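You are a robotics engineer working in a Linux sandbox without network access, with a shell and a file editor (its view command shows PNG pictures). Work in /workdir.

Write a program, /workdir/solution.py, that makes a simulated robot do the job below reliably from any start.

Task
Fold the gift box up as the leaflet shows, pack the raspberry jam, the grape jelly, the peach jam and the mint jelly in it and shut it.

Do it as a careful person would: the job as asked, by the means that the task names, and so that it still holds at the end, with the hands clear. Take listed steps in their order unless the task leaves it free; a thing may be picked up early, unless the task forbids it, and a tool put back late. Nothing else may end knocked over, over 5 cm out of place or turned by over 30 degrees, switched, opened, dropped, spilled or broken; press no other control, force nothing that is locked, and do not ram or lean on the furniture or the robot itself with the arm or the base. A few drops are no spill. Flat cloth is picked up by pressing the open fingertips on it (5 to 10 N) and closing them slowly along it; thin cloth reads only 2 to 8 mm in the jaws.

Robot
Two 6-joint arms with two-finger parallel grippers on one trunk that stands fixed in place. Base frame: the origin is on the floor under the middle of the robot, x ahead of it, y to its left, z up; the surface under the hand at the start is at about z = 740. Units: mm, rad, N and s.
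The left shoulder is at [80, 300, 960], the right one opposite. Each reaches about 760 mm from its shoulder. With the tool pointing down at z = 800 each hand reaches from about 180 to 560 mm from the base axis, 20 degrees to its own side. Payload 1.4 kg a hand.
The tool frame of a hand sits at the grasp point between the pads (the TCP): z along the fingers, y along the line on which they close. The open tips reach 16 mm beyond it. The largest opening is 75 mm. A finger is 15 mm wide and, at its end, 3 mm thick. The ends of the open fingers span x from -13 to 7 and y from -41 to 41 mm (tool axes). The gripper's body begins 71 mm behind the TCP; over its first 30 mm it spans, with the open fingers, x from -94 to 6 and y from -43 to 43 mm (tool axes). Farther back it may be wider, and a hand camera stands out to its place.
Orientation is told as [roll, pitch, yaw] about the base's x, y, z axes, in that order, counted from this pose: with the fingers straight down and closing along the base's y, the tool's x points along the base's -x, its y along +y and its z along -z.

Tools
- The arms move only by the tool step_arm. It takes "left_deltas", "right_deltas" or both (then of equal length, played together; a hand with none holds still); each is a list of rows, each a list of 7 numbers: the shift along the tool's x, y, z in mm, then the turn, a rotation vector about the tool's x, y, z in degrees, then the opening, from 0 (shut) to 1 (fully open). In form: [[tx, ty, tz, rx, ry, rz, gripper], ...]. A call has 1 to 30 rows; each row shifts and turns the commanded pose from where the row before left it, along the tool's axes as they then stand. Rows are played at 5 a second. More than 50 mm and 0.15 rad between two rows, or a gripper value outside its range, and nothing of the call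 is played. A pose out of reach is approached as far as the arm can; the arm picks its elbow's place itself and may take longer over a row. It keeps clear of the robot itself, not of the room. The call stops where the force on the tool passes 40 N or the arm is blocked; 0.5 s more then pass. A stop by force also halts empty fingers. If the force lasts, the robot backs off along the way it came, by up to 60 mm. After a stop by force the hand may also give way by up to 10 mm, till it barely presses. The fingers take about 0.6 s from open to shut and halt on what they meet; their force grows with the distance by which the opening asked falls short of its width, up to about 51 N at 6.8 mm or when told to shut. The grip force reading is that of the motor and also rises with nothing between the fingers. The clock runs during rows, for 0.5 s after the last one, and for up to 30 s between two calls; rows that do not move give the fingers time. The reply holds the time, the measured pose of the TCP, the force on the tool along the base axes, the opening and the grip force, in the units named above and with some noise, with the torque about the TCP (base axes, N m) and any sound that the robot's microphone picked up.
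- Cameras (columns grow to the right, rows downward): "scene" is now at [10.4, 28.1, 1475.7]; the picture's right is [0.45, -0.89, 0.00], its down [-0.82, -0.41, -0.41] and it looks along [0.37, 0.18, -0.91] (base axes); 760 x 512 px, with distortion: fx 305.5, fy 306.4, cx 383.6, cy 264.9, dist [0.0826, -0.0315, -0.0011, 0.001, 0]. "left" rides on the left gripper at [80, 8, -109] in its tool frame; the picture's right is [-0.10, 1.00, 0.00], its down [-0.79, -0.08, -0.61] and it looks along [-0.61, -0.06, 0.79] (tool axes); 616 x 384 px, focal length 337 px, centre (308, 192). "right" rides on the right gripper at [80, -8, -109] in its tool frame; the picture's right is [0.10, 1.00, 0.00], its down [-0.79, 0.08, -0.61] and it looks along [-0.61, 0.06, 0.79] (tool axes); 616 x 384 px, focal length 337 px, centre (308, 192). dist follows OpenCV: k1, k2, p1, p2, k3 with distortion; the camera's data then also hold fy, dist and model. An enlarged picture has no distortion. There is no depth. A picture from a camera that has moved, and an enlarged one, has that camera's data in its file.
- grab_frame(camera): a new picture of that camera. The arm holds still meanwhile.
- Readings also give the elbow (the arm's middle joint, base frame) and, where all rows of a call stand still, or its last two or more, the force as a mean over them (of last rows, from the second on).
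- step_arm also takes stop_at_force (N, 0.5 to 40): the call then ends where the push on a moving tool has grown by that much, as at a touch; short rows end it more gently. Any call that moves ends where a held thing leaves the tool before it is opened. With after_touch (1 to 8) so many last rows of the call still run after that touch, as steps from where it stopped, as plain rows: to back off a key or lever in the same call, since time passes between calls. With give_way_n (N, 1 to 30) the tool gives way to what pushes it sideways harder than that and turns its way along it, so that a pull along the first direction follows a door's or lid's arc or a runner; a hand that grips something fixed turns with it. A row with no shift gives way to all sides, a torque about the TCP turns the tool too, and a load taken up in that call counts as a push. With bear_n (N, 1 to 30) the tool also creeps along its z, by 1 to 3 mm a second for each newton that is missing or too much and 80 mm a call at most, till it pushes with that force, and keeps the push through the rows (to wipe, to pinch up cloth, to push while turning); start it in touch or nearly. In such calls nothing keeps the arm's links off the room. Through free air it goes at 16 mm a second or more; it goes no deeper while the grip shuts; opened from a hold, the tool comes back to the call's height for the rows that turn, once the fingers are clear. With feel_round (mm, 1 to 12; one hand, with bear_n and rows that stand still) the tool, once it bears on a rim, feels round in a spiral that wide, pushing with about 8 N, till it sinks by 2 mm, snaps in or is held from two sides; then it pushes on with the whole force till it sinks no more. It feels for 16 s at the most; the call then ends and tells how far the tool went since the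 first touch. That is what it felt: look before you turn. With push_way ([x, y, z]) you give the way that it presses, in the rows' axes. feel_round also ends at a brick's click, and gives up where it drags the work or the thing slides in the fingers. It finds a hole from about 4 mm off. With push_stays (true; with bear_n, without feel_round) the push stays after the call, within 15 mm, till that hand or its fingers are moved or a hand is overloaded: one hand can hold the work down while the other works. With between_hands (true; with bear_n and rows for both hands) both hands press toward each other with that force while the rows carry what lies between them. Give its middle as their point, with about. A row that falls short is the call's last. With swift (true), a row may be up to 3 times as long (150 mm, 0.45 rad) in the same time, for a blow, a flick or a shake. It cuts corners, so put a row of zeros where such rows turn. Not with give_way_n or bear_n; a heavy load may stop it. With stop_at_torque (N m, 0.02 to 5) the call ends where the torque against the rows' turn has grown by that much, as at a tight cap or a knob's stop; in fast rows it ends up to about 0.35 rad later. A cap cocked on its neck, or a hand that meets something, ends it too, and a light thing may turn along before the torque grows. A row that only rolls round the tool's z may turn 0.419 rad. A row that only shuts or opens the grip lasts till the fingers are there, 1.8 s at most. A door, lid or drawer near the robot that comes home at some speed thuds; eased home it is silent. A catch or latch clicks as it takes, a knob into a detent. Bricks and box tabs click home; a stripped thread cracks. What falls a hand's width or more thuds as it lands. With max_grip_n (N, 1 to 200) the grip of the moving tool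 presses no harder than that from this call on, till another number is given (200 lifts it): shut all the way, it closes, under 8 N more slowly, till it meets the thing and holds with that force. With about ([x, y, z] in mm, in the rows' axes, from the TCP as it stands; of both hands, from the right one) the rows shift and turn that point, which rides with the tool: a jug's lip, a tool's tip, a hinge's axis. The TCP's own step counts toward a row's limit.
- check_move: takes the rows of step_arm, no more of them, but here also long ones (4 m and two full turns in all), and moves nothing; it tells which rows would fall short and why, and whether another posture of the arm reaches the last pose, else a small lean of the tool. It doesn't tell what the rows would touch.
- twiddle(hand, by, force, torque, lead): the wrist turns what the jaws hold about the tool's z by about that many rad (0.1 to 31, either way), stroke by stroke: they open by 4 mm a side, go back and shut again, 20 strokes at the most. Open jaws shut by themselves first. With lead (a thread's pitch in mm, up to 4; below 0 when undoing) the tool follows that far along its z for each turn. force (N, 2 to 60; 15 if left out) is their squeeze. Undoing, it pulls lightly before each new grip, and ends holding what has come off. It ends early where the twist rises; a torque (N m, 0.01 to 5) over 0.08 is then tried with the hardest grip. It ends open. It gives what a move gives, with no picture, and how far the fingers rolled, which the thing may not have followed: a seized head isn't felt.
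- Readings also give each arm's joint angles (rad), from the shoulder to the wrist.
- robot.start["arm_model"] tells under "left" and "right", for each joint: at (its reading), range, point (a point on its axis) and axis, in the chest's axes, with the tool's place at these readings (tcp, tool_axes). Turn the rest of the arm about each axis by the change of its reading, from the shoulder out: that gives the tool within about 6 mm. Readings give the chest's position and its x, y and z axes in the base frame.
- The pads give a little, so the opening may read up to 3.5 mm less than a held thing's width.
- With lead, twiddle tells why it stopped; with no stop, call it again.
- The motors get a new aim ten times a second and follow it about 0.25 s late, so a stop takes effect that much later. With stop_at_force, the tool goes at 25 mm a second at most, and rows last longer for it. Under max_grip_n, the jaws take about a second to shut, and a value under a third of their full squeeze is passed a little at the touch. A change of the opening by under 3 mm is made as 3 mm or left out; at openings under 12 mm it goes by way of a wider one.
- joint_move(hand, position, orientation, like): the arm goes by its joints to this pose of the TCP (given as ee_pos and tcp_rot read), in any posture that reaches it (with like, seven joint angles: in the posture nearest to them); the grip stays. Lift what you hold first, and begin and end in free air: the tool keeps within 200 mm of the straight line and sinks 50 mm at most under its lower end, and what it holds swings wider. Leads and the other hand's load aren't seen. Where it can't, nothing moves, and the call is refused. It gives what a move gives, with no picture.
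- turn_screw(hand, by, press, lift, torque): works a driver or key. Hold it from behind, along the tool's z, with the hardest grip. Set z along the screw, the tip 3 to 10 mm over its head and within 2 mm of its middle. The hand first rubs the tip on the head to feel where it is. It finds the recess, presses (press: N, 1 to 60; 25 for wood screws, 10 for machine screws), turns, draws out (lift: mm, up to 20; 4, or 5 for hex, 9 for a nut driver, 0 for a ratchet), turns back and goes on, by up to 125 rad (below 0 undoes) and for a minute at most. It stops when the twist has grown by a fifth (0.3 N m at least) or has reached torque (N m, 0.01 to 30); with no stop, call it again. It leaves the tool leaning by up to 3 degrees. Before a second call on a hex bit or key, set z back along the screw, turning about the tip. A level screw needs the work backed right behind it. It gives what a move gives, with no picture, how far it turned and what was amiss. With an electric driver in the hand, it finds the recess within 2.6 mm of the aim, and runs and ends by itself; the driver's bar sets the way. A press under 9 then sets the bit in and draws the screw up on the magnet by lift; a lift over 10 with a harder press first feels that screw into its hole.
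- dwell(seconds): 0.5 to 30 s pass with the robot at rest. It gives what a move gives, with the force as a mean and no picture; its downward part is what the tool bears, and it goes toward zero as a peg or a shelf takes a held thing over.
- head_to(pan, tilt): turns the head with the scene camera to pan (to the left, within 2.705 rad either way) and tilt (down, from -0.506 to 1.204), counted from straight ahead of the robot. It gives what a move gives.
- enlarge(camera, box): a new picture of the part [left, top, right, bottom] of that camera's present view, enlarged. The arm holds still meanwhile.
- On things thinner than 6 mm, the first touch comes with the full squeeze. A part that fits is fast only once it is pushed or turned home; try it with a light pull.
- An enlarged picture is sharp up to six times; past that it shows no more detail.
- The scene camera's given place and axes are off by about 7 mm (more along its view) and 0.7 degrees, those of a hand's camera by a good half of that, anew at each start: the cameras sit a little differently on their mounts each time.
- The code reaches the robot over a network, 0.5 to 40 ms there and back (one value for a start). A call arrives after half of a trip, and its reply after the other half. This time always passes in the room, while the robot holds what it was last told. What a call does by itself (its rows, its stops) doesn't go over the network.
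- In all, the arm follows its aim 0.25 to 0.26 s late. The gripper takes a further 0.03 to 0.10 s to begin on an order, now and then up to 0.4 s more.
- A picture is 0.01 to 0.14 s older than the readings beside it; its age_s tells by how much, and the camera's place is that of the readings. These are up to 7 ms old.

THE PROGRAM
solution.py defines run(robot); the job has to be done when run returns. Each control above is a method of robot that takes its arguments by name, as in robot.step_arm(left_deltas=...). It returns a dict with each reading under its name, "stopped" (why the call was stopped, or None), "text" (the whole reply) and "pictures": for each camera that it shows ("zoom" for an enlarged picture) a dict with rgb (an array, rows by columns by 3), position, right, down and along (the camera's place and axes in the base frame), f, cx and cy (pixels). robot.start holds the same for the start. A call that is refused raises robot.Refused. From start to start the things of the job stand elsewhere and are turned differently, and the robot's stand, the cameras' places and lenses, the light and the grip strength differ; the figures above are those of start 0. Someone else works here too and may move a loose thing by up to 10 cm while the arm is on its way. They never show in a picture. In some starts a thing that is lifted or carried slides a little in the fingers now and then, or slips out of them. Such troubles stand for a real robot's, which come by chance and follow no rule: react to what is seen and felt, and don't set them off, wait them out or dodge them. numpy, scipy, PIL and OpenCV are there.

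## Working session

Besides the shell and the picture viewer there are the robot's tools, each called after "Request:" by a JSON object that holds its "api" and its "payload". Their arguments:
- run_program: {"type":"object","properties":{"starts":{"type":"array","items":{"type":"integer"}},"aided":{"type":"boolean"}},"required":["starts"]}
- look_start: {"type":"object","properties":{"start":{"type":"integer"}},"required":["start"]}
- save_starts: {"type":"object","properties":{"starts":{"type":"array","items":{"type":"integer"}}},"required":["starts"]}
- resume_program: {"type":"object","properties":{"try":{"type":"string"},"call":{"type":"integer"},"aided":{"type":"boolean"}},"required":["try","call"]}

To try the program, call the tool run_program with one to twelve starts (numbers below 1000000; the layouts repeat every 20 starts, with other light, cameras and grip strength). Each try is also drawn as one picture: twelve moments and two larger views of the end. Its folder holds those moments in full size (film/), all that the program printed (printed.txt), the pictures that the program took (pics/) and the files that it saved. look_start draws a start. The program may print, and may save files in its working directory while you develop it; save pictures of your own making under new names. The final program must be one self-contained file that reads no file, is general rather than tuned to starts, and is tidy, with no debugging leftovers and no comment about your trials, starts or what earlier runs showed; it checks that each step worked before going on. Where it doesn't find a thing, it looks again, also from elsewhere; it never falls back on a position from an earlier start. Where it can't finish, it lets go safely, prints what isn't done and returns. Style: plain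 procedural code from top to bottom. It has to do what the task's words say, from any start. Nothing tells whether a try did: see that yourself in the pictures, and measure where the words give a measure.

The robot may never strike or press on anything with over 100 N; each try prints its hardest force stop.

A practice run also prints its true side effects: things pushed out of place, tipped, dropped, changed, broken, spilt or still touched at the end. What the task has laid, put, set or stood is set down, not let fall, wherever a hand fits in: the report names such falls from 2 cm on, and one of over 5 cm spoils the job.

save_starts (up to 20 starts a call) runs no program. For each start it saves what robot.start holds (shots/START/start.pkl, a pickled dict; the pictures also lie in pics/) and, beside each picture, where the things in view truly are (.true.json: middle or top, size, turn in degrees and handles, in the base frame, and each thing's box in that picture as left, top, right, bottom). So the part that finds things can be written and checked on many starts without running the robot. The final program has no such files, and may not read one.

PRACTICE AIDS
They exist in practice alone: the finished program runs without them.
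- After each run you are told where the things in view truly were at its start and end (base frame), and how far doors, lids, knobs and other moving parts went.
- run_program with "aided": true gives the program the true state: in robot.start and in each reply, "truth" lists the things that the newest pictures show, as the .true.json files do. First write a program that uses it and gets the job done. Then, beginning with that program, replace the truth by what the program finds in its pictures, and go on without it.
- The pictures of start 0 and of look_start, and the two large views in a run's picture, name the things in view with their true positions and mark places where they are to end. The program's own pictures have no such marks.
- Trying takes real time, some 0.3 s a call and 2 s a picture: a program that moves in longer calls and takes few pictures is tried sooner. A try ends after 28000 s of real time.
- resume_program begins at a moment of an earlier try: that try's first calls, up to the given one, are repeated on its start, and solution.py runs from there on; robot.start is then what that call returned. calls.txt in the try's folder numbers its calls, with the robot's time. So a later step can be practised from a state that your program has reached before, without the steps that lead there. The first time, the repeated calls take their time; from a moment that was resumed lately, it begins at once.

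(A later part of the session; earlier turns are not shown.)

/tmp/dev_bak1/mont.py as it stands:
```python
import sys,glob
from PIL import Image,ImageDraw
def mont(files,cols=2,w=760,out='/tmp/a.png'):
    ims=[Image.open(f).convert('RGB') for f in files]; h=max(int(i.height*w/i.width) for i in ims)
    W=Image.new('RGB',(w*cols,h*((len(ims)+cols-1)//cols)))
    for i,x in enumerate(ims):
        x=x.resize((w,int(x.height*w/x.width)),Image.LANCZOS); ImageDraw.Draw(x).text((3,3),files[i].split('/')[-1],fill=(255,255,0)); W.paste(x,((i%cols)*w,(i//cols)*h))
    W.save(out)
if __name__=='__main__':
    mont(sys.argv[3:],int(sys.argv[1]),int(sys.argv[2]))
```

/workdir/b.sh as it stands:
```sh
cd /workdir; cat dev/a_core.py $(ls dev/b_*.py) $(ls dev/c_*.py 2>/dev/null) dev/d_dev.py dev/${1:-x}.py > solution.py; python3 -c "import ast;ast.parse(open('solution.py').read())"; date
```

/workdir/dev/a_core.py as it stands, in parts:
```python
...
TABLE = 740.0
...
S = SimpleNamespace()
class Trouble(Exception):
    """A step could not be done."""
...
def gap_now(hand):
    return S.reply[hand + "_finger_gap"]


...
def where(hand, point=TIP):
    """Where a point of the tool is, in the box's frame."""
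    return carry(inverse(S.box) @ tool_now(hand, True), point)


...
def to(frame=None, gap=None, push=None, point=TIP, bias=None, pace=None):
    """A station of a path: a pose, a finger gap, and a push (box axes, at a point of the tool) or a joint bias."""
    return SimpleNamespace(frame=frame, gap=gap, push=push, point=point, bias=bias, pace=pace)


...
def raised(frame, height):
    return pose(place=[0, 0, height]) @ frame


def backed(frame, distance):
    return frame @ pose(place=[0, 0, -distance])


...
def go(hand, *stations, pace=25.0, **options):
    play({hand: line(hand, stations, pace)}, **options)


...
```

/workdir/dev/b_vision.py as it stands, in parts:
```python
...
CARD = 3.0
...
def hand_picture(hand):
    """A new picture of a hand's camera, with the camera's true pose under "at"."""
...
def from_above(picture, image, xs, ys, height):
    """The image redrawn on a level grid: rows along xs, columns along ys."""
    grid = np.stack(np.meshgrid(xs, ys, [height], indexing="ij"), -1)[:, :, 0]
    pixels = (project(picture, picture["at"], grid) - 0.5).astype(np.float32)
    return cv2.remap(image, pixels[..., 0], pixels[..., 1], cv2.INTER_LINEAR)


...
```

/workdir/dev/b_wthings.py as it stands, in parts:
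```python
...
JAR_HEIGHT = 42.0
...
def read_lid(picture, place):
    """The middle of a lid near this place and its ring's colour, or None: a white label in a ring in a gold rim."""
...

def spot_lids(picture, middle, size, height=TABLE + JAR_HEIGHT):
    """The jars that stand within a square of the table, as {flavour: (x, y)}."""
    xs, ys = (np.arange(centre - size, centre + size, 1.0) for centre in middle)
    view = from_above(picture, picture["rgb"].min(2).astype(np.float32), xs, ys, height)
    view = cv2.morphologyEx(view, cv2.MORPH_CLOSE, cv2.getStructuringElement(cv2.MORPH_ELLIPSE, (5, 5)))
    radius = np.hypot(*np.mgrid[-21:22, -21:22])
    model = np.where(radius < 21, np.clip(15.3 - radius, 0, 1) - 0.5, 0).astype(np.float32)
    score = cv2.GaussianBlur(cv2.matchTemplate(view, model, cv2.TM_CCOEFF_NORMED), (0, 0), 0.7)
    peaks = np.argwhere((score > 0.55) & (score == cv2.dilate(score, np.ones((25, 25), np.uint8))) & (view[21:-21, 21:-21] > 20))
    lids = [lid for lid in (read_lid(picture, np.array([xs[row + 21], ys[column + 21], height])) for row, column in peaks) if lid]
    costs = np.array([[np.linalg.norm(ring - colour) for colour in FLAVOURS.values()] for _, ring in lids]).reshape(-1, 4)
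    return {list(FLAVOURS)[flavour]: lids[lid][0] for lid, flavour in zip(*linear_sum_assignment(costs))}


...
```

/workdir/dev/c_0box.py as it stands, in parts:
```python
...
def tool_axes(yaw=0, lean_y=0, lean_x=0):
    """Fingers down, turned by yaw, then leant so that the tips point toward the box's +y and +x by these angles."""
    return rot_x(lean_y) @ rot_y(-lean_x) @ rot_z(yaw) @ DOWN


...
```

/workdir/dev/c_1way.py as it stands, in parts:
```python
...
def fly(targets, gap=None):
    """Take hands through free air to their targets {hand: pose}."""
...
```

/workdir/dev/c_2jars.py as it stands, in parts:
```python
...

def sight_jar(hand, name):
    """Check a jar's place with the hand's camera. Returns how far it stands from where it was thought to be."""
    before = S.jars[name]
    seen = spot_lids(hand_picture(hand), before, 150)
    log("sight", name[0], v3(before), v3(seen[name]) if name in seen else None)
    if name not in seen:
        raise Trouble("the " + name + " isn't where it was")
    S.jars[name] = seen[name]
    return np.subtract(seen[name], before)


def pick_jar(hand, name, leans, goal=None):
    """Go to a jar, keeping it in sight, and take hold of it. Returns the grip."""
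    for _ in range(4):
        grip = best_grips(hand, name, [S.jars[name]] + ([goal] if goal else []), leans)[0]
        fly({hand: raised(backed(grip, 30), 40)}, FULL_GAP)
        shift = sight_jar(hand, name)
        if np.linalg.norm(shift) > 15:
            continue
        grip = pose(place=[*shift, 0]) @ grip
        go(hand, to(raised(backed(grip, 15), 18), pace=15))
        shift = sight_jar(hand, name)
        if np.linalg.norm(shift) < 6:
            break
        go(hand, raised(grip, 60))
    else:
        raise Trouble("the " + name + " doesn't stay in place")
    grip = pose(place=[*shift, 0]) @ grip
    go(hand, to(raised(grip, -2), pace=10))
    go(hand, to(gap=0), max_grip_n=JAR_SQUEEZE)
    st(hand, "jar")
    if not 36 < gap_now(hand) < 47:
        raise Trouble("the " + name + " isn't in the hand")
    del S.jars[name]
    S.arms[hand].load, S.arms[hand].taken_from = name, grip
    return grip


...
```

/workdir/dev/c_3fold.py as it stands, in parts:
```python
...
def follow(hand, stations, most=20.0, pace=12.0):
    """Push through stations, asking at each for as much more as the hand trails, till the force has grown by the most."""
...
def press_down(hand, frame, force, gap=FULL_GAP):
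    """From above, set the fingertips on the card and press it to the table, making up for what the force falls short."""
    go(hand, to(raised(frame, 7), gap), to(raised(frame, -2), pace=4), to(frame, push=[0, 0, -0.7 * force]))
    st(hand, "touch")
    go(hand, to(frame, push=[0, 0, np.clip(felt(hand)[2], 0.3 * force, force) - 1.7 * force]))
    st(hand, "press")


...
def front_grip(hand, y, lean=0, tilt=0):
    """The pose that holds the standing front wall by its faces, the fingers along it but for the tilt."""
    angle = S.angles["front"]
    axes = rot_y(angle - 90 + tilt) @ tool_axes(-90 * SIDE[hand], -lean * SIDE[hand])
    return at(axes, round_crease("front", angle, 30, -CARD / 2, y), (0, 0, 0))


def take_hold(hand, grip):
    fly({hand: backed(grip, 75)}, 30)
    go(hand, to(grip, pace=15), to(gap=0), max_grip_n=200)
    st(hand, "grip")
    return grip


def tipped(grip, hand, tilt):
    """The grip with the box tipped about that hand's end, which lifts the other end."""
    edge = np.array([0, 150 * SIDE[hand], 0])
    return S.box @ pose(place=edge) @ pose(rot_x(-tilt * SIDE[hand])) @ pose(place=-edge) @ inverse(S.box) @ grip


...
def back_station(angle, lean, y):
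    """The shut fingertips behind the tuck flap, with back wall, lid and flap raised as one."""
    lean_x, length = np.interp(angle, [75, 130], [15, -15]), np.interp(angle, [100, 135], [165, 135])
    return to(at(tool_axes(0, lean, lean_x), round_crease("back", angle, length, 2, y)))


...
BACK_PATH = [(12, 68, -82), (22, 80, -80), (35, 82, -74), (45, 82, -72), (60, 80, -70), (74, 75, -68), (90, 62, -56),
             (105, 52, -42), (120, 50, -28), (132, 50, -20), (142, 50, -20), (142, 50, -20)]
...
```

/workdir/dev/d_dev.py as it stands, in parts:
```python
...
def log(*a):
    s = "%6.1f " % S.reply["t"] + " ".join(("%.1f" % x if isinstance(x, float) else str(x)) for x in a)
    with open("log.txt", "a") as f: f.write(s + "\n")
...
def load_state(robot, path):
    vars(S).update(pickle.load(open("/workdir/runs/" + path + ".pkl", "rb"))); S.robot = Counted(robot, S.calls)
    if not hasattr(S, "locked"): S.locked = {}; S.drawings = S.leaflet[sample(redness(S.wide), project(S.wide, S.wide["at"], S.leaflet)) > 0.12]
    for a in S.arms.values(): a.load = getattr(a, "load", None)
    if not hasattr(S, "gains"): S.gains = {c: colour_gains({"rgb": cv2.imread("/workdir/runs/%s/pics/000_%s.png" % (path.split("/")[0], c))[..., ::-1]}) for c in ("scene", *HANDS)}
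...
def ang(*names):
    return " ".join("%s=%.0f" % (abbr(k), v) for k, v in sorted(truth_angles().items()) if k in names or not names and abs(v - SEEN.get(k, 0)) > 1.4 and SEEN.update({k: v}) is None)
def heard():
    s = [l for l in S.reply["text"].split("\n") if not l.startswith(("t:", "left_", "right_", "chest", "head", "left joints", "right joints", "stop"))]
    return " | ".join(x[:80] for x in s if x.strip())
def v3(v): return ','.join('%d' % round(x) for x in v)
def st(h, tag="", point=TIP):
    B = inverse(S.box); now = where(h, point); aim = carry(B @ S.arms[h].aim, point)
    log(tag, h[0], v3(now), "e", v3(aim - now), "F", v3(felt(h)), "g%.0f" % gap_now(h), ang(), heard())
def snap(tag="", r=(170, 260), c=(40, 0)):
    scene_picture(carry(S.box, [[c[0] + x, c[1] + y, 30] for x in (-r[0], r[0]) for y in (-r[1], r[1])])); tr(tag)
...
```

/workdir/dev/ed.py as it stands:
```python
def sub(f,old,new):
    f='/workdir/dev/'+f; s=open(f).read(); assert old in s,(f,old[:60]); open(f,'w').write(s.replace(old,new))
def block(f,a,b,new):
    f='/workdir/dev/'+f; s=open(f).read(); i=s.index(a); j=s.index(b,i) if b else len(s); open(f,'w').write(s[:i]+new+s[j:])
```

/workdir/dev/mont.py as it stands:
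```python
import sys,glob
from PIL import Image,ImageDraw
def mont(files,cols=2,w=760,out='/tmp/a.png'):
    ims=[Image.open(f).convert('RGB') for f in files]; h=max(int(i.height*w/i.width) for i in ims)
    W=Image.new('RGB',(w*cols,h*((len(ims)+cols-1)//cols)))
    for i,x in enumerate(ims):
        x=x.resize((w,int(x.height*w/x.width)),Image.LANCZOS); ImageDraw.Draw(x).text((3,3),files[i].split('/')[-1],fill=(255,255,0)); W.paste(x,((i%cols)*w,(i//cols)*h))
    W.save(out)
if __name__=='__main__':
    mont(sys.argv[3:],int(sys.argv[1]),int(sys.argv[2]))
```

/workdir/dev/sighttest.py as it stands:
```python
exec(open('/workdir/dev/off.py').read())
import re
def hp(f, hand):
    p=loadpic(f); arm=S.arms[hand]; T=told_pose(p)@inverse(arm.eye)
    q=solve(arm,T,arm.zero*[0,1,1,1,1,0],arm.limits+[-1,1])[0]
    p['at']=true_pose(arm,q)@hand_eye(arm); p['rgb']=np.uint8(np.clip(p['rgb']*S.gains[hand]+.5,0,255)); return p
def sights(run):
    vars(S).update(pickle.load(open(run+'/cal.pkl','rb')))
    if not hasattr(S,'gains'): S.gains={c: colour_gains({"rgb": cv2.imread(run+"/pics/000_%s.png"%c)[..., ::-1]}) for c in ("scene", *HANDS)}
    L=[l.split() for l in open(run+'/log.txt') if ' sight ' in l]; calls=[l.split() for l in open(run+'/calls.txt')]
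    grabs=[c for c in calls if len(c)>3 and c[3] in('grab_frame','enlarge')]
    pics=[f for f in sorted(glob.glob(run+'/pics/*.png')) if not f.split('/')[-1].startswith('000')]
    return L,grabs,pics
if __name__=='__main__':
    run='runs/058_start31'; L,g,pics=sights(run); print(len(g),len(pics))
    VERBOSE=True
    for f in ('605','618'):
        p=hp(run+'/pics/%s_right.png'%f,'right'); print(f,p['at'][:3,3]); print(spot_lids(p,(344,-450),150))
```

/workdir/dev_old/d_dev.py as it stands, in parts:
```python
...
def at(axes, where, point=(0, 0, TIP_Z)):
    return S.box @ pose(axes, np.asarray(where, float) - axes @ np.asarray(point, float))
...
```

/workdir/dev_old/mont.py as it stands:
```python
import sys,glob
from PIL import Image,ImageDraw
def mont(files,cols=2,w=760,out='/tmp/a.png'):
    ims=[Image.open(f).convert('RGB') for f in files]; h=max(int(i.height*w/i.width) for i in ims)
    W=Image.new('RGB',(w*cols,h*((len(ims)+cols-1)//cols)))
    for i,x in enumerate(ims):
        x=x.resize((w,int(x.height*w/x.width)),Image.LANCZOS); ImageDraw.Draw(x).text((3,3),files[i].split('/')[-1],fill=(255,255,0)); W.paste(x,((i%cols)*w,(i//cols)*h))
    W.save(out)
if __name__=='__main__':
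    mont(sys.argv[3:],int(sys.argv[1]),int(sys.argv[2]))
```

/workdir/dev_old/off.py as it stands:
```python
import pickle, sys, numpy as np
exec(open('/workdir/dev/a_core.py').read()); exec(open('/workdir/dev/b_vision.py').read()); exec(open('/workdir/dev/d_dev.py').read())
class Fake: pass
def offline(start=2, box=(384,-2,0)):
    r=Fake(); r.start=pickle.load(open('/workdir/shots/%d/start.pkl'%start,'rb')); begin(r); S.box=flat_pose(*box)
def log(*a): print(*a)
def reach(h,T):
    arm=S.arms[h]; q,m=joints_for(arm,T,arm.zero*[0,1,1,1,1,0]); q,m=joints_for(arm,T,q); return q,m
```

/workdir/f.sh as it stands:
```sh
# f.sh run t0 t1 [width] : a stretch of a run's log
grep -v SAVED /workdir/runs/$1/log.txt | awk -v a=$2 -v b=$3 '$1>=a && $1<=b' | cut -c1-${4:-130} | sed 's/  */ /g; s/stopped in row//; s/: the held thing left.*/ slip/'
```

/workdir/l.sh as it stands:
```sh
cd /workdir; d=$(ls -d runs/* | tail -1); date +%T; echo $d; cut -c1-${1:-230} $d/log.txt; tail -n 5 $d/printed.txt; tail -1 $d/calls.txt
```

```bash
cd /workdir; sh f.sh 059_start45 715 757 100 | grep -E "sight|jars"; sh f.sh 059_start47 640 660 100 | grep -E "sight|jars"; cat > /tmp/g.py <<'E'
__name__='x'
exec(open('/workdir/dev/sighttest.py').read())
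VERBOSE=True; out=[]
for run in sys.argv[1:]:
    L,g,pics=sights(run)
    for l in L:
        if l[4]!='None': continue
        t=float(l[0]); c=[i for i,x in enumerate(g) if abs(float(x[1])-t)<0.25 and x[3]=='grab_frame']
        f=pics[c[0]]; hand=f[:-4].split('_')[-1]; before=[float(v) for v in l[3].split(',')]
        p=hp(f,hand); print(f,before,p['at'][:3,3]); print(spot_lids(p,before,150)); out.append(f)
open('/tmp/fl','w').write(' '.join(out))
E
python3 /tmp/g.py runs/059_start45 runs/059_start47; python3 dev/mont.py 2 500 $(cut -d' ' -f1,5 /tmp/fl)
```

```text
 718.3 jars {'p': '362,-437', 'm': '529,-308'}
 721.1 sight p 362,-437 361,-442
 722.2 sight p 361,-442 None
 728.0 jars {'p': '362,-437', 'm': '529,-308'}
 730.7 sight p 362,-437 361,-441
 731.9 sight p 361,-441 None
 737.7 jars {'p': '362,-437', 'm': '529,-308'}
 740.3 sight p 362,-437 361,-441
 741.5 sight p 361,-441 None
 747.2 jars {'p': '362,-437', 'm': '529,-308'}
 749.9 sight p 362,-437 361,-442
 751.1 sight p 361,-442 None
 756.9 jars {'p': '362,-437', 'm': '529,-308'}
 645.5 jars {'p': '453,-446', 'm': '528,-318'}
 647.8 sight p 453,-446 453,-446
 648.9 sight p 453,-446 None
 654.5 jars {'p': '453,-446', 'm': '528,-318'}
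 656.7 sight p 453,-446 452,-446
 657.9 sight p 452,-446 453,-446
runs/059_start45/pics/555_right.png [361.0, -442.0] [ 264.2 -554.6  840.5]
lid [ 362. -438.] gold 1.00 edge 15.5 [87. 60. 34.] [197.8 186.7 157.6]
{}
runs/059_start45/pics/567_right.png [361.0, -441.0] [ 262.8 -555.1  840.6]
lid [ 362. -438.] gold 0.38 edge 18.6 [76. 66. 57.] [190.4 178.6 152.3]
{}
runs/059_start45/pics/580_right.png [361.0, -441.0] [ 263.7 -555.1  840.4]
lid [ 362. -438.] gold 0.96 edge 15.8 [87. 63. 35.] [193.5 182.9 155.9]
{}
runs/059_start45/pics/592_right.png [361.0, -442.0] [ 263.  -555.3  840.2]
lid [ 361. -439.] gold 0.46 edge 18.4 [80. 68. 57.] [198.9 189.2 161.7]
lid [ 480. -457.] gold 0.00 edge 19.5 [91. 94. 93.] [139.2 159.7 129.9]
{}
runs/059_start47/pics/520_right.png [453.0, -446.0] [ 315.9 -489.7  838.6]
lid [ 453. -446.] gold 1.00 edge 14.6 [89. 56. 24.] [205.2 197.2 170.2]
{'peach jam': (np.float64(452.96460648459515), np.float64(-445.94911329972695))}
```

View /tmp/a.png

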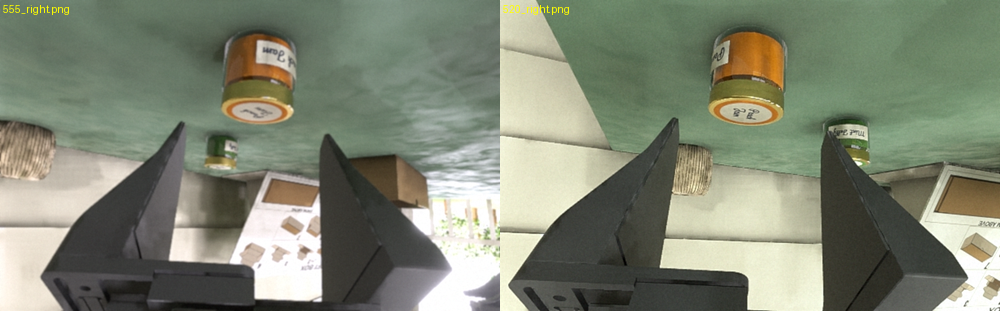

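```bash
cd /workdir; cat > /tmp/g.py <<'E'
__name__='x'
exec(open('/workdir/dev/sighttest.py').read())
def score_at(picture, middle, size=45, height=TABLE+JAR_HEIGHT):
    xs, ys = (np.arange(centre - size, centre + size, 1.0) for centre in middle)
    view = from_above(picture, picture["rgb"].min(2).astype(np.float32), xs, ys, height)
    view = cv2.morphologyEx(view, cv2.MORPH_CLOSE, cv2.getStructuringElement(cv2.MORPH_ELLIPSE, (5, 5)))
    radius = np.hypot(*np.mgrid[-21:22, -21:22])
    model = np.where(radius < 21, np.clip(15.3 - radius, 0, 1) - 0.5, 0).astype(np.float32)
    score = cv2.GaussianBlur(cv2.matchTemplate(view, model, cv2.TM_CCOEFF_NORMED), (0, 0), 0.7)
    r,c=np.unravel_index(score.argmax(),score.shape); return score.max(), np.hypot(xs[r+21]-middle[0],ys[c+21]-middle[1])
R=[];N=[]
for run in sorted(glob.glob('runs/05[89]*')):
    L,g,pics=sights(run)
    for l in L:
        t=float(l[0]); c=[i for i,x in enumerate(g) if abs(float(x[1])-t)<0.25 and x[3]=='grab_frame']
        f=pics[c[0]]; hand=f[:-4].split('_')[-1]; before=[float(v) for v in l[3].split(',')]
        p=hp(f,hand); s,d=score_at(p,before); R.append((s,d,p['at'][2,3],f,l[4]))
        for dd in ((0,50),(0,-50),(-50,0),(50,0)): N.append(score_at(p,np.add(before,dd),31)[0])
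R.sort()
for r in R[:14]: print('%.2f %.1f %.0f'%r[:3],r[3][5:],r[4])
print(len(R),np.percentile([r[0] for r in R],[5,25,50]),np.percentile([r[1] for r in R],[50,90,99])); print(np.round(100*np.percentile(N,[50,90,97,100])))
E
python3 /tmp/g.py
```

```text
0.18 32.5 877 058_start31/pics/552_left.png None
0.30 23.0 839 059_start52/pics/080_right.png 532,-110
0.70 1.0 845 058_start20/pics/489_left.png 543,319
0.70 4.1 841 059_start45/pics/555_right.png None
0.70 6.1 874 059_start52/pics/054_left.png 609,262
0.71 3.0 840 059_start45/pics/592_right.png None
0.71 3.2 840 059_start45/pics/580_right.png None
0.71 1.4 841 058_start28/pics/055_left.png 431,199
0.72 0.0 839 059_start47/pics/520_right.png None
0.72 3.2 841 059_start45/pics/567_right.png None
0.72 1.0 842 059_start43/pics/059_left.png 582,146
0.72 2.2 839 059_start55/pics/520_right.png 436,-439
0.72 2.8 839 059_start52/pics/484_right.png 526,-308
0.73 5.8 847 059_start53/pics/505_right.png 413,-446
239 [0.7 0.8 0.8] [ 2.   3.6 10.1]
[23. 36. 42. 57.]
```

```bash
cd /workdir; sh f.sh 059_start50 160 195 140; echo ...; sh f.sh 059_start50 255 424 140 | grep -v " over l\| over r\|tilt"
```

```text
 162.7 right view 610 misses 1.9 2.9 False
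 165.9 right view 464 misses 1.9 2.7 True
 171.2 blank [336.7 6.8] -0.9 0.9 834
 171.2 ===== raise the front wall 0
 174.8 astride TRUTH ([334.0, 3.0, 742.0], -91.0, 0) 
 179.1 grip l -36,107,2 e -1,3,1 F 0,-1,13 g70 
 179.1 grip r -39,-112,1 e 3,2,2 F -1,1,17 g69 
 180.8 tilt 8 l -39,108,2 e 2,2,1 F -1,-1,13 g68 front=11 
 181.7 tilt 16 l -39,109,2 e 2,1,1 F -2,-2,13 g68 front=19 
 182.5 STOP  2 (right hand): the force on the tool passed its limit at 40 N (the readings are from after the
 182.5 TROUBLE  2 (right hand): the force on the tool passed its limit at 40 N (the readings are from after the stop); th
 191.8 LOOK 339,6,-1 true 336,3,-1 front=2
 191.8 ===== raise the front wall 1
...
 256.8 LOOK 347,8,0 true 344,4,0 front=72
 256.8 ===== raise the back wall 0
 266.2 grip l -47,50,16 e 1,0,-1 F -1,-1,0 g2 front=72 
 269.5 under r 209,-83,4 e -2,1,0 F -1,-1,1 g0 LO=3 LT=2 
 277.9 touch l 10,-11,5 e 0,1,-2 F -1,0,14 g75 back=5 lid=2 
 278.6 press l 11,-12,6 e -1,2,-3 F 0,-2,14 g75 
 279.7 f r 203,-83,28 e 1,1,4 F -2,0,-1 g0 back=10 lid=6 
 280.7 f r 195,-80,59 e 1,0,2 F 1,-1,-2 g0 back=19 lid=9 
 281.9 f r 180,-76,91 e -2,2,2 F 2,-3,-5 g0 back=33 
 282.8 f r 163,-72,116 e -2,0,0 F 2,-3,-5 g0 back=45 
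 283.9 f r 130,-71,143 e -3,1,0 F 3,-3,-3 g0 back=60 
 285.0 f r 103,-73,155 e -1,1,0 F 1,-3,-3 g0 back=71 
 285.0 up TRUTH ([345.0, 21.0, 741.0], -84.0, 0) 
 293.6 touch l 10,241,2 e 0,-3,1 F 1,1,16 g0 LO=-0 LT=-0 lid=1 
 294.3 press l 8,239,1 e 2,-1,2 F 0,-1,26 g0 
 295.5 f r 163,-72,112 e -3,0,3 F 3,0,-2 g0 LO=2 
 296.6 f r 126,-71,145 e 1,1,-3 F 0,0,-2 g0 LO=-0 
 297.8 f r 89,-68,160 e 2,0,-1 F 1,0,-1 g0 back=26 
 299.1 f r 43,-57,165 e 2,1,2 F -1,0,0 g0 
 300.3 f r 2,-43,158 e 1,1,0 F -2,0,2 g0 
 301.4 f r -29,-27,131 e -1,-1,0 F -1,0,0 g0 
 302.6 f r -50,-21,106 e 2,1,0 F -1,-1,-1 g0 
 303.5 f r -62,-20,88 e -1,0,-1 F 0,0,0 g0 
 304.2 f r -63,-20,86 e 1,0,1 F 1,1,-1 g0 
 304.2 over TRUTH ([345.0, 21.0, 742.0], -84.0, 0) 
 319.3 LOOK 360,26,6 true 350,22,6 front=84 back=16 floor=16
 319.3 ===== raise the back wall 1
 329.3 grip l -43,51,15 e -1,-1,0 F 0,0,0 g0 back=24 front=57 lid=-0 
 332.6 under r 208,-80,6 e -1,-2,-2 F 1,0,2 g0 
 340.7 touch l 6,-12,3 e 4,2,0 F -1,-2,12 g74 back=14 front=96 
 341.4 press l 6,-12,3 e 4,2,0 F -2,-3,16 g74 
 342.6 f r 202,-83,30 e 1,1,3 F 1,0,0 g0 
 343.6 f r 196,-79,60 e 0,-1,0 F 3,1,-2 g0 
 344.8 f r 178,-75,92 e 1,1,1 F 0,0,0 g0 
 345.7 f r 163,-72,116 e -3,0,0 F 2,1,-1 g0 
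 346.9 f r 127,-69,143 e 0,-1,-1 F 1,0,-1 g0 
 347.8 f r 101,-72,155 e 0,0,0 F 2,0,-1 g0 
 347.8 up TRUTH ([416.0, 6.0, 752.0], -87.0, 15) 
 356.6 touch l 12,242,0 e -2,-4,3 F 1,-1,12 g0 back=25 front=73 
 357.6 press l 10,242,-1 e 0,-4,4 F 0,-1,24 g0 
 358.7 f r 161,-72,113 e 0,0,3 F 2,0,-2 g0 
 359.9 f r 127,-69,143 e 0,-1,0 F 2,0,-1 g0 
 361.1 f r 89,-68,158 e 2,0,1 F 0,0,-2 g0 
 362.5 f r 46,-56,167 e -1,0,0 F 1,0,-2 g0 
 363.6 f r 4,-40,158 e -1,-2,0 F -2,0,0 g0 
 364.8 f r -28,-30,132 e -1,2,0 F 1,0,1 g0 
 365.9 f r -50,-21,105 e 2,1,1 F -3,0,2 g0 
 366.9 f r -63,-20,88 e 1,0,0 F 1,0,1 g0 back=23 front=74 
 367.6 f r -63,-21,87 e 0,1,0 F -1,0,0 g0 
 367.6 over TRUTH ([418.0, 6.0, 758.0], -87.0, 22) 
 381.9 LOOK 418,9,2 true 418,6,3 front=72 back=22 floor=22
 381.9 LOOK 418,10,2 true 418,6,3 front=72 back=22 floor=22
 381.9 ===== raise the back wall 2
 391.5 touch l 6,240,1 e 4,-2,2 F 0,0,16 g0 back=3 front=72 lid=-3 
 392.3 press l 6,240,0 e 4,-2,3 F 1,0,28 g0 
 398.4 f r 197,-80,60 e -1,0,0 F 2,0,-2 g0 
 399.6 f r 180,-75,92 e -1,1,1 F 3,-1,-1 g0 
 400.5 f r 159,-71,115 e 1,-1,0 F 2,0,-2 g0 
 401.7 f r 127,-70,143 e 0,0,0 F 4,0,-1 g0 
 402.8 f r 91,-69,158 e -1,1,1 F 2,0,-1 g0 
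 404.1 f r 45,-56,167 e 0,0,-1 F 1,0,0 g0 
 405.3 f r 2,-41,159 e 1,-1,-1 F -2,-1,-1 g0 
 406.4 f r -28,-28,132 e -1,0,0 F 0,0,1 g0 
 407.6 f r -48,-20,104 e 0,0,2 F 1,0,0 g0 
 408.6 f r -63,-21,87 e 0,1,1 F 2,0,0 g0 
 409.3 f r -62,-20,89 e -1,0,-1 F -2,0,0 g0 
 409.3 over TRUTH ([414.0, 6.0, 742.0], -87.0, 0) 
 423.6 LOOK 418,9,3 true 415,6,3 front=73 back=9 floor=9
```

```bash
cd /workdir; for d in runs/05[89]_*; do echo -n "${d##*t} "; awk '/raise the back wall 0/{p=1} /SAVED raise_the_back_wall0/{p=0} p' $d/log.txt | grep -E "press|TRUTH|LOOK" | sed -E 's/^ *[0-9.]+ //; s/press l ([^ ]*) e [^ ]* F [^,]*,[^,]*,([0-9-]*).*/P\2/; s/ TRUTH \(\[([0-9]*).0, (-?[0-9]*).0, [0-9.]*\], (-?[0-9]*).0.*/ \1,\2,\3/; s/LOOK.*(back=[0-9()]*).*/\1/' | tr '\n' ' '; grep -B3 "raise the back wall 0" $d/log.txt | grep LOOK | tail -1 | sed -E 's/.*true ([^ ]*).*/ from \1/'; done; sh f.sh 059_start47 296 323 110; sh f.sh 059_start43 316 343 110
```

```text
20 P18 up 336,15,-83 P30 over 335,15,-83 back=79  from 336,-2,1
28 P20 up 339,5,-85 P27 over 338,5,-85 back=79  from 338,-11,-1
31 P18 up 324,3,-90 P28 over 323,3,-90 back=79  from 324,-10,-3
34 P22 up 323,8,-86 P31 over 322,9,-86 back=79  from 320,-2,-1
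41 P18 up 341,20,-81 P24 over 339,21,-81 back=79  from 341,5,3
43 P14 up 348,18,-88 P27 over 348,19,-88 back=27  from 350,3,-3
44 P15 up 354,19,-85 P28 over 353,19,-85 back=80  from 349,6,0
45 P21 up 338,18,-87 P24 over 337,18,-87 back=79  from 335,2,-2
46 P21 up 326,5,-81 P30 over 325,5,-81 back=79  from 327,-6,4
47 P17 up 333,24,-82 P26 over 332,25,-82 back=27  from 334,6,2
49 P17 up 342,23,-84 P28 over 341,24,-84 back=80  from 341,8,0
50 P14 up 345,21,-84 P26 over 345,21,-84 back=16  from 344,4,0
52 P22 up 346,24,-85 P27 over 345,24,-85 back=79  from 347,9,0
53 P15 up 344,8,-84 P26 over 343,8,-85 back=80  from 340,-8,0
55 P16 up 335,20,-83 P24 over 334,20,-84 back=79  from 334,5,1
56 P18 up 345,11,-85 P26 over 344,12,-85 back=80  from 344,-4,0
 296.0 touch l 8,237,2 e 2,1,1 F 0,-1,19 g0 LO=-0 LT=-0 lid=2 
 296.7 press l 7,238,1 e 3,0,2 F 1,1,26 g0 
 298.0 f r 161,-71,113 e 0,-1,3 F 0,0,-2 g0 
 299.1 f r 125,-71,144 e 2,1,-2 F 0,0,-1 g0 
 300.2 f r 89,-69,158 e 1,1,1 F 1,-1,-1 g0 
 301.5 f r 45,-56,165 e 0,0,1 F 2,0,-1 g0 
 302.6 f r 3,-43,159 e 1,1,-2 F -2,0,-1 g0 back=28 
 303.8 f r -30,-29,133 e 1,1,-2 F -1,0,0 g0 
 304.9 f r -49,-20,104 e 1,0,2 F 0,-1,0 g0 
 305.8 f r -63,-20,89 e 0,0,-2 F 2,0,1 g0 
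 306.5 f r -62,-20,87 e 0,0,0 F -1,0,0 g0 
 306.5 over TRUTH ([332.0, 25.0, 742.0], -82.0, 0) 
 322.1 LOOK 330,19,7 true 338,25,8 front=77 back=27 floor=27
 322.1 ===== raise the back wall 1
 316.7 touch l 6,237,1 e 4,1,2 F 1,1,27 g0 LO=-0 LT=-0 lid=1 
 317.4 press l 5,237,1 e 5,1,2 F 0,2,27 g0 
 318.6 f r 163,-72,114 e -2,0,1 F 2,1,-2 g0 LO=2 
 319.7 f r 129,-68,142 e -2,-2,1 F 1,1,-1 g0 LO=-0 
 320.9 f r 88,-70,159 e 3,2,0 F 1,0,-2 g0 
 322.2 f r 43,-57,165 e 2,1,2 F 0,0,-1 g0 
 323.4 f r 1,-42,159 e 2,0,-1 F -2,0,0 g0 back=26 
 324.5 f r -27,-27,133 e -2,-1,-1 F 1,0,1 g0 
 325.7 f r -47,-21,105 e -1,1,1 F 0,-1,0 g0 
 326.6 f r -62,-18,90 e 0,-2,-2 F -1,1,1 g0 
 327.4 f r -64,-20,86 e 1,0,1 F 0,1,0 g0 
 327.4 over TRUTH ([348.0, 19.0, 742.0], -88.0, 0) 
 342.2 LOOK 342,31,3 true 353,18,3 front=76 back=27 floor=27
 342.2 ===== raise the back wall 1
```

```bash
cd /workdir; grep SAVED runs/059_start50/log.txt; python3 - <<'E'
exec(open("dev/ed.py").read())
sub("d_dev.py", '''"g%.0f" % gap_now(h), ang(), heard())''', '''"g%.0f" % gap_now(h), ang(), bx(), heard())
LASTBOX = [None]
def bx():
    b = [x for x in S.reply.get("truth", []) if x["name"] == "gift box"]
    if not b: return ""
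    now = np.array([*b[0]["centre"][:2], (b[0]["yaw"] + 180) % 180 - 90])
    if LASTBOX[0] is not None and np.abs(now - LASTBOX[0]).max() < 2: return ""
    LASTBOX[0] = now; return "BOX " + v3(now)''')
sub("b_wthings.py", '''def spot_lids(picture, middle, size, height=TABLE + JAR_HEIGHT):
    """The jars that stand within a square of the table, as {flavour: (x, y)}."""
''', '''def spot_discs(picture, middle, size, height=TABLE + JAR_HEIGHT):
    """The places of pale discs as large as a lid's label, within a square of the table."""
''')
sub("b_wthings.py", '''    lids = [lid for lid in (read_lid(picture, np.array([xs[row + 21], ys[column + 21], height])) for row, column in peaks) if lid]
''', '''    return [np.array([xs[row + 21], ys[column + 21], height]) for row, column in peaks]


def spot_lids(picture, *square):
    """The jars that stand within a square of the table, as {flavour: (x, y)}."""
    lids = [lid for lid in (read_lid(picture, place) for place in spot_discs(picture, *square)) if lid]
''')
block("c_2jars.py", "def sight_jar(", "def pick_jar(", '''def sight_jar(hand, name):
    """Check a jar's place with the hand's camera. Returns how far it stands from where it was thought to be.

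    From low down a lid's ring can be lost in glare, so right at that place its label alone will do.
    """
    before, picture = S.jars[name], hand_picture(hand)
    labels = [tuple(place[:2]) for place in spot_discs(picture, before, 50) if np.linalg.norm(place[:2] - before) < 14]
    seen = spot_lids(picture, before, 150).get(name, labels[0] if labels else None)
    log("sight", name[0], v3(before), v3(seen) if seen else None)
    if seen is None:
        raise Trouble("the " + name + " isn't where it was")
    S.jars[name] = seen
    return np.subtract(seen, before)


''')
E
cat > dev/x.py <<'E'
def run(robot):
    load_state(robot, "059_start50/raise_the_front_wall3"); snap("go", (170, 280))
    hand, holder = "right", "left"
    axes = tool_axes(0, 52, 26)
    fly({hand: at(axes, (205, -135, 60))}, 0)
    grip = take_hold(holder, front_grip(holder, 50))
    go(holder, to(tipped(grip, holder, 8), pace=6)); st(holder, "tipped")
    go(hand, at(axes, (207, -130, 5)), to(at(axes, (207, -82, 4)), pace=10))
    st(hand, "under")
    go(holder, to(grip, pace=8)); st(holder, "down")
    go(holder, to(gap=30), backed(grip, 70), max_grip_n=200); st(holder, "left")
    hold = at(tool_axes(0, -15), (10, 238, CARD))
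    fly({holder: raised(hold, 90)}, 0)
    press_down(holder, hold, 26, 0)
    follow(hand, [back_station(*step) for step in BACK_PATH], pace=15)
    snap("over")
E
sh b.sh
```

```text
  95.4 SAVED stand_the_jars_aside0 call 76
 111.5 SAVED slide_the_blank_into_reach0 call 91
 171.2 SAVED cal call 134
 191.8 SAVED raise_the_front_wall0 call 150
 212.6 SAVED raise_the_front_wall1 call 165
 256.8 SAVED raise_the_front_wall2 call 194
 319.3 SAVED raise_the_back_wall0 call 232
 381.9 SAVED raise_the_back_wall1 call 270
 423.6 SAVED raise_the_back_wall2 call 293
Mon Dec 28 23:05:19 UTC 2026
```

```bash
cd /workdir; sed -i 's/raise_the_front_wall3/raise_the_front_wall2/' dev/x.py; sh b.sh
```

```text
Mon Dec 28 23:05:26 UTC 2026
```

Request:
{"api": "resume_program", "payload": {"try": "059_start50", "call": 194, "aided": true}}

```text
start 50: the program ran to its end; ended at 289 s after 21 calls; force stops 1, the hardest at 40 N; side effects: gift left inner is still touched; gift right dust is still touched; gift right back ear is still touched; gift right side is still touched; picture: runs/060_start50/film.png
truly, at the start (base frame, mm): gift box middle [286.0, 0.0, 741.0], turned -86.0 degrees; raspberry jam middle [462.0, 243.0, 761.0], turned -42.0 degrees; gift box inside top [290.0, 0.0, 743.0], turned -86.0 degrees; grape jelly middle [546.0, 226.0, 761.0], turned 122.0 degrees; peach jam middle [538.0, -306.0, 761.0], turned -60.0 degrees; mint jelly middle [379.0, -373.0, 761.0], turned -130.0 degrees; gift box right outer wall middle [297.0, -156.0, 741.0], turned to -0.0 degrees (shut 90.0, open 0.0); gift box right wall top middle [299.0, -192.0, 741.0], turned to -0.0 degrees (shut 90.0, open 0.0); gift box right back ear middle [367.0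, -133.0, 741.0], turned to 0.0 degrees (shut 90.0, open 0.0); gift box right inner wall middle [301.0, -226.0, 741.0], turned to -0.0 degrees (shut 90.0, open 0.0); gift box right front ear middle [223.0, -143.0, 741.0], turned to -0.0 degrees (shut 90.0, open 0.0); gift box right lid wing middle [440.0, -125.0, 741.0], turned to 0.0 degrees (shut 90.0, open 0.0); gift box back wall middle [360.0, 5.0, 741.0], turned to -0.0 degrees (shut 90.0, open 0.0); gift box front wall middle [212.0, -5.0, 741.0], turned to -0.0 degrees (shut 90.0, open 0.0); gift box lid middle [432.0, 10.0, 741.0], turned to -0.0 degrees (shut 90.0, open 0.0); gift box left inner wall middle [270.0, 226.0, 741.0], turned to -0.0 degrees (shut 90.0, open 0.0)
truly, at the end (base frame, mm): gift box middle [301.0, 58.0, 850.0], turned -97.0 degrees; raspberry jam middle [486.0, 446.0, 761.0], turned -42.0 degrees; gift box inside top [305.0, 59.0, 851.0], turned -97.0 degrees; grape jelly middle [537.0, 315.0, 761.0], turned 123.0 degrees; peach jam middle [536.0, -317.0, 761.0], turned -60.0 degrees; mint jelly middle [440.0, -447.0, 761.0], turned -130.0 degrees; gift box left inner wall middle [326.0, 249.0, 741.0], turned to -0.2 degrees (shut 90.0, open 0.0); gift box left wall top middle [321.0, 215.0, 741.0], turned to 32.9 degrees (shut 90.0, open 0.0); gift box right back ear middle [359.0, -55.0, 936.0], turned to 25.5 degrees (shut 90.0, open 0.0); gift box right outer wall middle [285.0, -66.0, 942.0], turned to 0.7 degrees (shut 90.0, open 0.0); gift box left outer wall middle [317.0, 184.0, 759.0], turned to 3.6 degrees (shut 90.0, open 0.0); gift box left back ear middle [387.0, 159.0, 768.0], turned to 1.0 degrees (shut 90.0, open 0.0); gift box right wall top middle [281.0, -94.0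, 964.0], turned to 0.0 degrees (shut 90.0, open 0.0); gift box left front ear middle [267.0, 192.0, 792.0], turned to 0.6 degrees (shut 90.0, open 0.0); gift box back wall middle [374.0, 49.0, 849.0], turned to -0.9 degrees (shut 90.0, open 0.0); gift box right front ear middle [238.0, -28.0, 955.0], turned to 0.7 degrees (shut 90.0, open 0.0)
truly, parts that move: gift box right outer wall turns from 90 (shut) to 0 (open) degrees: -0 at the start, -0.7 to 1 on the way, 0.7 at the end; gift box right wall top turns from 90 (shut) to 0 (open) degrees: -0 at the start, -0 to 0.1 on the way, 0 at the end; gift box right back ear turns from 90 (shut) to 0 (open) degrees: 0 at the start, -0.7 to 25.5 on the way, 25.5 at the end; gift box right inner wall turns from 90 (shut) to 0 (open) degrees: -0 at the start, -0 to -0 on the way, -0 at the end; gift box right front ear turns from 90 (shut) to 0 (open) degrees: -0 at the start, -0 to 1.5 on the way, 0.7 at the end; gift box right lid wing turns from 90 (shut) to 0 (open) degrees: 0 at the start, -3.3 to 3.6 on the way, 3.6 at the end; gift box back wall turns from 90 (shut) to 0 (open) degrees: -0 at the start, -0.9 to 2.5 on the way, -0.9 at the end; gift box front wall turns from 90 (shut) to 0 (open) degrees: -0 at the start, -0 to 117.9 on the way, 72.3 at the end
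```

```bash
cd /workdir; sh l.sh 130 | sed 's/  */ /g'
```

```text
23:12:45
runs/060_start50
 256.8 go TRUTH ([344.0, 4.0, 742.0], -90.0, 0) 
 265.5 grip l -46,50,15 e 0,0,-1 F 0,-1,-1 g2 front=72 BOX 343,4,0 
 266.6 tipped l -46,55,29 e 0,-2,0 F 1,-1,-1 g2 LO=3 LT=2 BOX 343,8,0 
 268.8 under r 209,-83,3 e -2,1,1 F 0,-3,1 g0 BOX 343,12,0 
 269.7 down l -49,56,16 e 3,-6,-1 F -1,2,1 g2 front=79 LO=1 BOX 343,10,1 
 271.7 left l -68,51,83 e 1,-1,-1 F 1,-1,0 g30 front=72 BOX 342,14,3 
 277.2 touch l 11,240,2 e -1,-2,1 F 2,0,17 g0 LT=0 
 278.0 press l 9,239,2 e 1,-1,1 F 1,0,26 g0 
 279.1 f r 204,-82,33 e -1,0,-1 F -1,0,-1 g0 LI=2 LO=3 LT=2 BOX 341,16,3 
 280.1 f r 197,-80,59 e -1,0,1 F 1,1,0 g0 LI=4 LT=5 BOX 341,19,3 
 281.3 f r 180,-75,92 e -1,1,1 F 1,-1,1 g0 LI=8 LT=8 BOX 334,24,1 
 282.3 f r 165,-73,116 e -4,1,0 F 5,-2,-2 g0 LI=10 LT=10 RW=-3 BOX 324,29,-1 
 283.4 f r 124,-69,142 e 3,-1,1 F 1,0,-2 g0 back=2 LI=13 LT=13 RW=1 BOX 318,37,-3 
 284.6 f r 90,-68,159 e 0,0,0 F 3,-1,-2 g0 LI=14 LT=14 BOX 318,42,-3 
 285.9 f r 45,-57,165 e 0,1,1 F 1,0,-2 g0 LT=16 RBE=4 BOX 318,48,-3 
 287.2 f r 15,-43,160 e -12,1,-2 F 1,-7,5 g0 LI=11 LT=23 RBE=7 RW=4 BOX 316,52,-3 
 288.6 f r -22,-30,139 e -7,2,-8 F 4,-25,18 g0 back=-1 LI=-0 LT=33 RBE=26 BOX 301,58,-7 
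 288.6 FOLLOW ENDED
 288.6 over TRUTH ([301.0, 58.0, 850.0], -97.0, 36) 
215 288.6 s enlarge
```

```bash
cd /workdir; sh f.sh 059_start53 236 253 100; sh f.sh 059_start55 228 244 100; sh f.sh 059_start56 255 272 100; sh f.sh 059_start43 195 200 100; for s in 53 55 56; do grep -E " 2(3[0-9]|4[0-2]|5[6-9]|6[01])\.[0-9] s dwell" runs/059_start$s/calls.txt; done
```

```text
 241.2 STOP  2 (right hand): the force on the tool passed its limit at 40 N (the readi
 241.2 TROUBLE  2 (right hand): the force on the tool passed its limit at 40 N (the re
 243.3 MISS left 4.0 [ 0.3 1.1 1.2 1.5 0.9 -1.3]
 243.3 MISS left 19.1 [ 0.3 1.1 1.2 1.5 0.9 -1.3]
 243.3 MISS left 35.5 [ 0.3 1.1 1.1 1.5 0.9 -1.3]
 243.3 MISS left 54.2 [ 0.3 1.1 1. 1.5 0.9 -1.4]
 252.6 LOOK 379,-24,-3 true 366,-31,-3 front=72
 252.6 LOOK 379,-25,-3 true 366,-31,-3 front=72
 252.6 ===== slide the blank straight 0
 229.0 tilt 38 l -44,111,5 e 6,-1,-1 F -2,1,21 g61 front=52 
 232.4 STOP  2 (left hand): the force on the tool passed its limit at 40 N (the readin
 232.4 TROUBLE  2 (left hand): the force on the tool passed its limit at 40 N (the rea
 234.3 MISS right 3.5 [ 0.4 0.9 1.3 1.5 1. -1.2]
 234.3 MISS right 3.4 [ 0.4 0.9 1.3 1.5 1. -1.2]
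 243.3 LOOK 336,18,1 true 333,6,1 front=25
 243.3 ===== raise the front wall 4
 260.3 STOP  3 (right hand): the force on the tool passed its limit at 40 N (the readi
 260.3 TROUBLE  3 (right hand): the force on the tool passed its limit at 40 N (the re
 262.4 MISS left 11.6 [ 0.3 1.1 1.2 1.5 0.9 -1.4]
 262.4 MISS left 11.4 [ 0.3 1.1 1.2 1.5 0.9 -1.4]
 271.1 LOOK 368,12,-6 true 374,19,-6 front=77
 271.1 LOOK 367,12,-6 true 374,19,-6 front=77
 271.1 ===== slide the blank straight 0
 195.0 grip l -37,112,1 e 2,-2,2 F -4,1,24 g70 
 195.0 grip r -37,-113,2 e 0,3,1 F 0,0,16 g68 
 196.7 tilt 8 l -36,110,2 e 0,0,1 F -2,-2,22 g69 front=13 
 197.6 tilt 16 l -37,111,2 e 0,-1,1 F -1,-1,18 g68 front=22 
 198.4 STOP  2 (left hand): the force on the tool passed its limit at 40 N (the readin
 198.4 TROUBLE  2 (left hand): the force on the tool passed its limit at 40 N (the rea
184 240.4 s dwell
174 231.5 s dwell
180 259.3 s dwell
```

```bash
cd /workdir; sh f.sh 059_start45 466 575 135 | grep -v "drag\|rim"; sh f.sh 059_start56 528 538 135
```

```text
 466.1 under TRUTH ([405.0, 7.0, 755.0], -90.0, 6) LO=4
 468.6 hold l -40,34,17 e -2,2,-1 F -1,1,8 g2 front=90 LO=1 RI=4 RO=7 RT=4 
 469.7 f r 1,-236,31 e -1,0,-1 F 1,0,-2 g0 RI=7 RO=14 RT=8 
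 471.2 f r -1,-221,66 e 1,1,1 F -2,2,1 g0 RO=28 
 472.6 f r 0,-192,94 e 0,0,2 F 1,-1,-2 g0 RO=48 
 473.9 f r 1,-155,116 e -1,0,-1 F 2,-1,-1 g0 RFE=87 RO=69 
 475.1 f r 0,-123,117 e 0,1,2 F 1,0,0 g66 RBE=87 RFE=89 RO=86 
 476.7 f r 8,-93,109 e 2,1,2 F 0,-2,0 g69 RBE=90 RI=14 RO=90 RT=27 
 477.6 f r 13,-73,93 e -1,-1,-1 F -3,-1,2 g69 RT=53 
 478.5 f r 15,-66,73 e -3,-2,-3 F 0,0,2 g64 RT=78 
 479.5 f r 14,-69,57 e -2,-1,-2 F -1,0,1 g61 RI=11 RT=94 
 480.7 f r 13,-73,42 e -1,-2,-1 F -2,0,1 g53 RI=24 RT=99 
 481.9 f r 13,-83,28 e -1,-1,-1 F 0,-1,2 g43 RI=44 
 483.2 f r 14,-92,18 e -2,-1,0 F 0,0,2 g33 RI=58 
 484.4 STOP right hand out of reach, approached as far as the arm can: row 1 (row 1: the arm would meet the other arm; short by 16.0 mm
 485.7 STOP  1 (right hand) slip
 488.4 STOP right hand out of reach, approached as far as the arm can: row 2 (row 2: the arm would meet the other arm; short by 10.0 mm
 489.2 STOP right hand out of reach, approached as far as the arm can: row 1 (row 1: the arm would meet the other arm; short by 13.0 mm
 489.9 STOP right hand out of reach, approached as far as the arm can: row 1 (row 1: the arm would meet the other arm; short by 27.0 mm
 490.6 STOP right hand out of reach, approached as far as the arm can: row 1 (row 1: the arm would meet the other arm; short by 39.0 mm
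 491.4 STOP right hand out of reach, approached as far as the arm can: row 1 (row 1: the arm would meet the other arm; short by 18.0 mm
 492.1 STOP right hand out of reach, approached as far as the arm can: row 1 (row 1: the arm would meet the other arm; short by 36.0 mm
 492.8 STOP right hand out of reach, approached as far as the arm can: row 1 (row 1: the arm would meet the other arm; short by 45.0 mm
 493.5 STOP right hand out of reach, approached as far as the arm can: row 1 (row 1: the arm would meet the other arm; short by 15.0 mm
 494.3 STOP right hand out of reach, approached as far as the arm can: row 1 (row 1: the arm would meet the other arm; short by 31.0 mm
 495.0 STOP right hand out of reach, approached as far as the arm can: row 1 (row 1: the arm would meet the other arm; short by 46.0 mm
 495.7 STOP right hand out of reach, approached as far as the arm can: row 1 (row 1: the arm would meet the other arm; short by 44.0 mm
 495.7 TROUBLE right hand out of reach, approached as far as the arm can: row 1 (row 1: the arm would meet the other arm; short by 44.0
 506.6 LOOK 400,6,-1 true 403,6,-1 front=90 back=63 RO=90(90) RT=83(69) RI=97(109)
 506.6 ===== lock the right side wall 1
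 516.7 grip l -44,37,16 e 3,-1,0 F -2,1,1 g2 RI=109 RT=70 
 517.7 hold l -43,37,15 e 2,-1,1 F 0,2,4 g2 
 519.4 f r 0,-161,84 e 0,1,0 F -1,0,0 g72 
 520.3 f r 0,-138,90 e 0,0,0 F 1,0,0 g72 
 521.4 f r 5,-115,97 e 0,1,0 F 1,0,-2 g72 
 522.6 f r 9,-86,97 e 1,0,0 F 0,-1,-1 g72 
 523.6 f r 13,-74,92 e -1,0,0 F 0,-1,-1 g69 
 525.0 f r 10,-68,71 e 2,0,-1 F -1,-1,0 g63 
 526.5 f r 11,-71,55 e 1,1,0 F 0,0,0 g59 
 527.7 f r 12,-76,41 e 0,1,0 F -1,-1,1 g53 
 528.9 f r 13,-84,26 e -1,0,1 F -1,0,1 g43 RBE=88 RI=81 RO=87 RT=65 
 530.2 f r 14,-92,19 e -2,-1,-1 F 1,-1,2 g33 RI=86 RT=71 
 531.4 STOP right hand out of reach, approached as far as the arm can: row 1 (row 1: the arm would meet the other arm; short by 11.0 mm
 535.5 STOP right hand out of reach, approached as far as the arm can: row 1 (row 1: the arm would meet the other arm; short by 12.0 mm
 536.7 STOP  3 (right hand): the force on the tool passed its limit at 42 N (the readings are from after the
 536.7 TROUBLE  3 (right hand): the force on the tool passed its limit at 42 N (the readings are from after the stop); th
 537.4 STOP left hand out of reach, approached as far as the arm can: row 1 (row 1: the arm would meet the other arm; short by 5.0 mm a
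 547.4 LOOK 403,6,0 true 406,6,0 front=86 back=64 RO=90(90) RT=83(79) RI=97(100)
 547.4 ===== lock the right side wall 2
 557.6 grip l -45,36,18 e 2,0,-2 F -1,0,1 g2 back=63 front=86 RI=100 RO=90 RT=79 
 558.5 hold l -41,33,17 e 0,3,-1 F 1,-3,9 g2 front=90 
 560.2 f r 1,-158,85 e -1,-2,-1 F 1,0,0 g72 RBE=89 
 561.1 f r 0,-139,89 e 0,1,1 F 1,0,0 g72 
 562.3 f r 5,-114,98 e 0,0,-1 F 1,0,-1 g72 
 563.4 f r 10,-85,97 e 0,-1,0 F 0,0,0 g69 
 564.4 f r 12,-75,91 e 0,1,1 F -1,-1,0 g69 
 565.9 f r 13,-68,71 e -1,0,-1 F 0,1,0 g63 
 567.3 f r 12,-70,55 e 0,0,0 F 1,0,2 g59 
 568.5 f r 13,-76,40 e -1,1,1 F 0,0,1 g53 
 569.8 f r 12,-84,28 e 0,0,-1 F 0,-1,0 g43 
 570.5 f r 12,-93,18 e 0,0,0 F -1,-1,1 g33 
 571.7 STOP right hand out of reach, approached as far as the arm can: row 1 (row 1: the arm would meet the other arm; short by 13.0 mm
 529.0 f l 14,65,72 e -2,3,-2 F 1,0,1 g63 LI=12 LT=79 
 530.5 f l 13,69,57 e -1,1,-2 F 1,-1,1 g59 LBE=88 LO=88 LT=96 
 531.2 f l 12,74,42 e 0,1,-1 F -1,1,2 g53 LBE=90 LI=22 LO=90 LT=100 
 532.4 f l 14,82,28 e -2,2,-1 F 0,0,2 g43 LI=42 
 533.6 f l 13,92,18 e -1,1,0 F 1,0,0 g33 LI=57 
 534.9 STOP left hand out of reach, approached as far as the arm can: row 1 (row 1: the arm would meet the other arm; short by 6.0 mm a
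```

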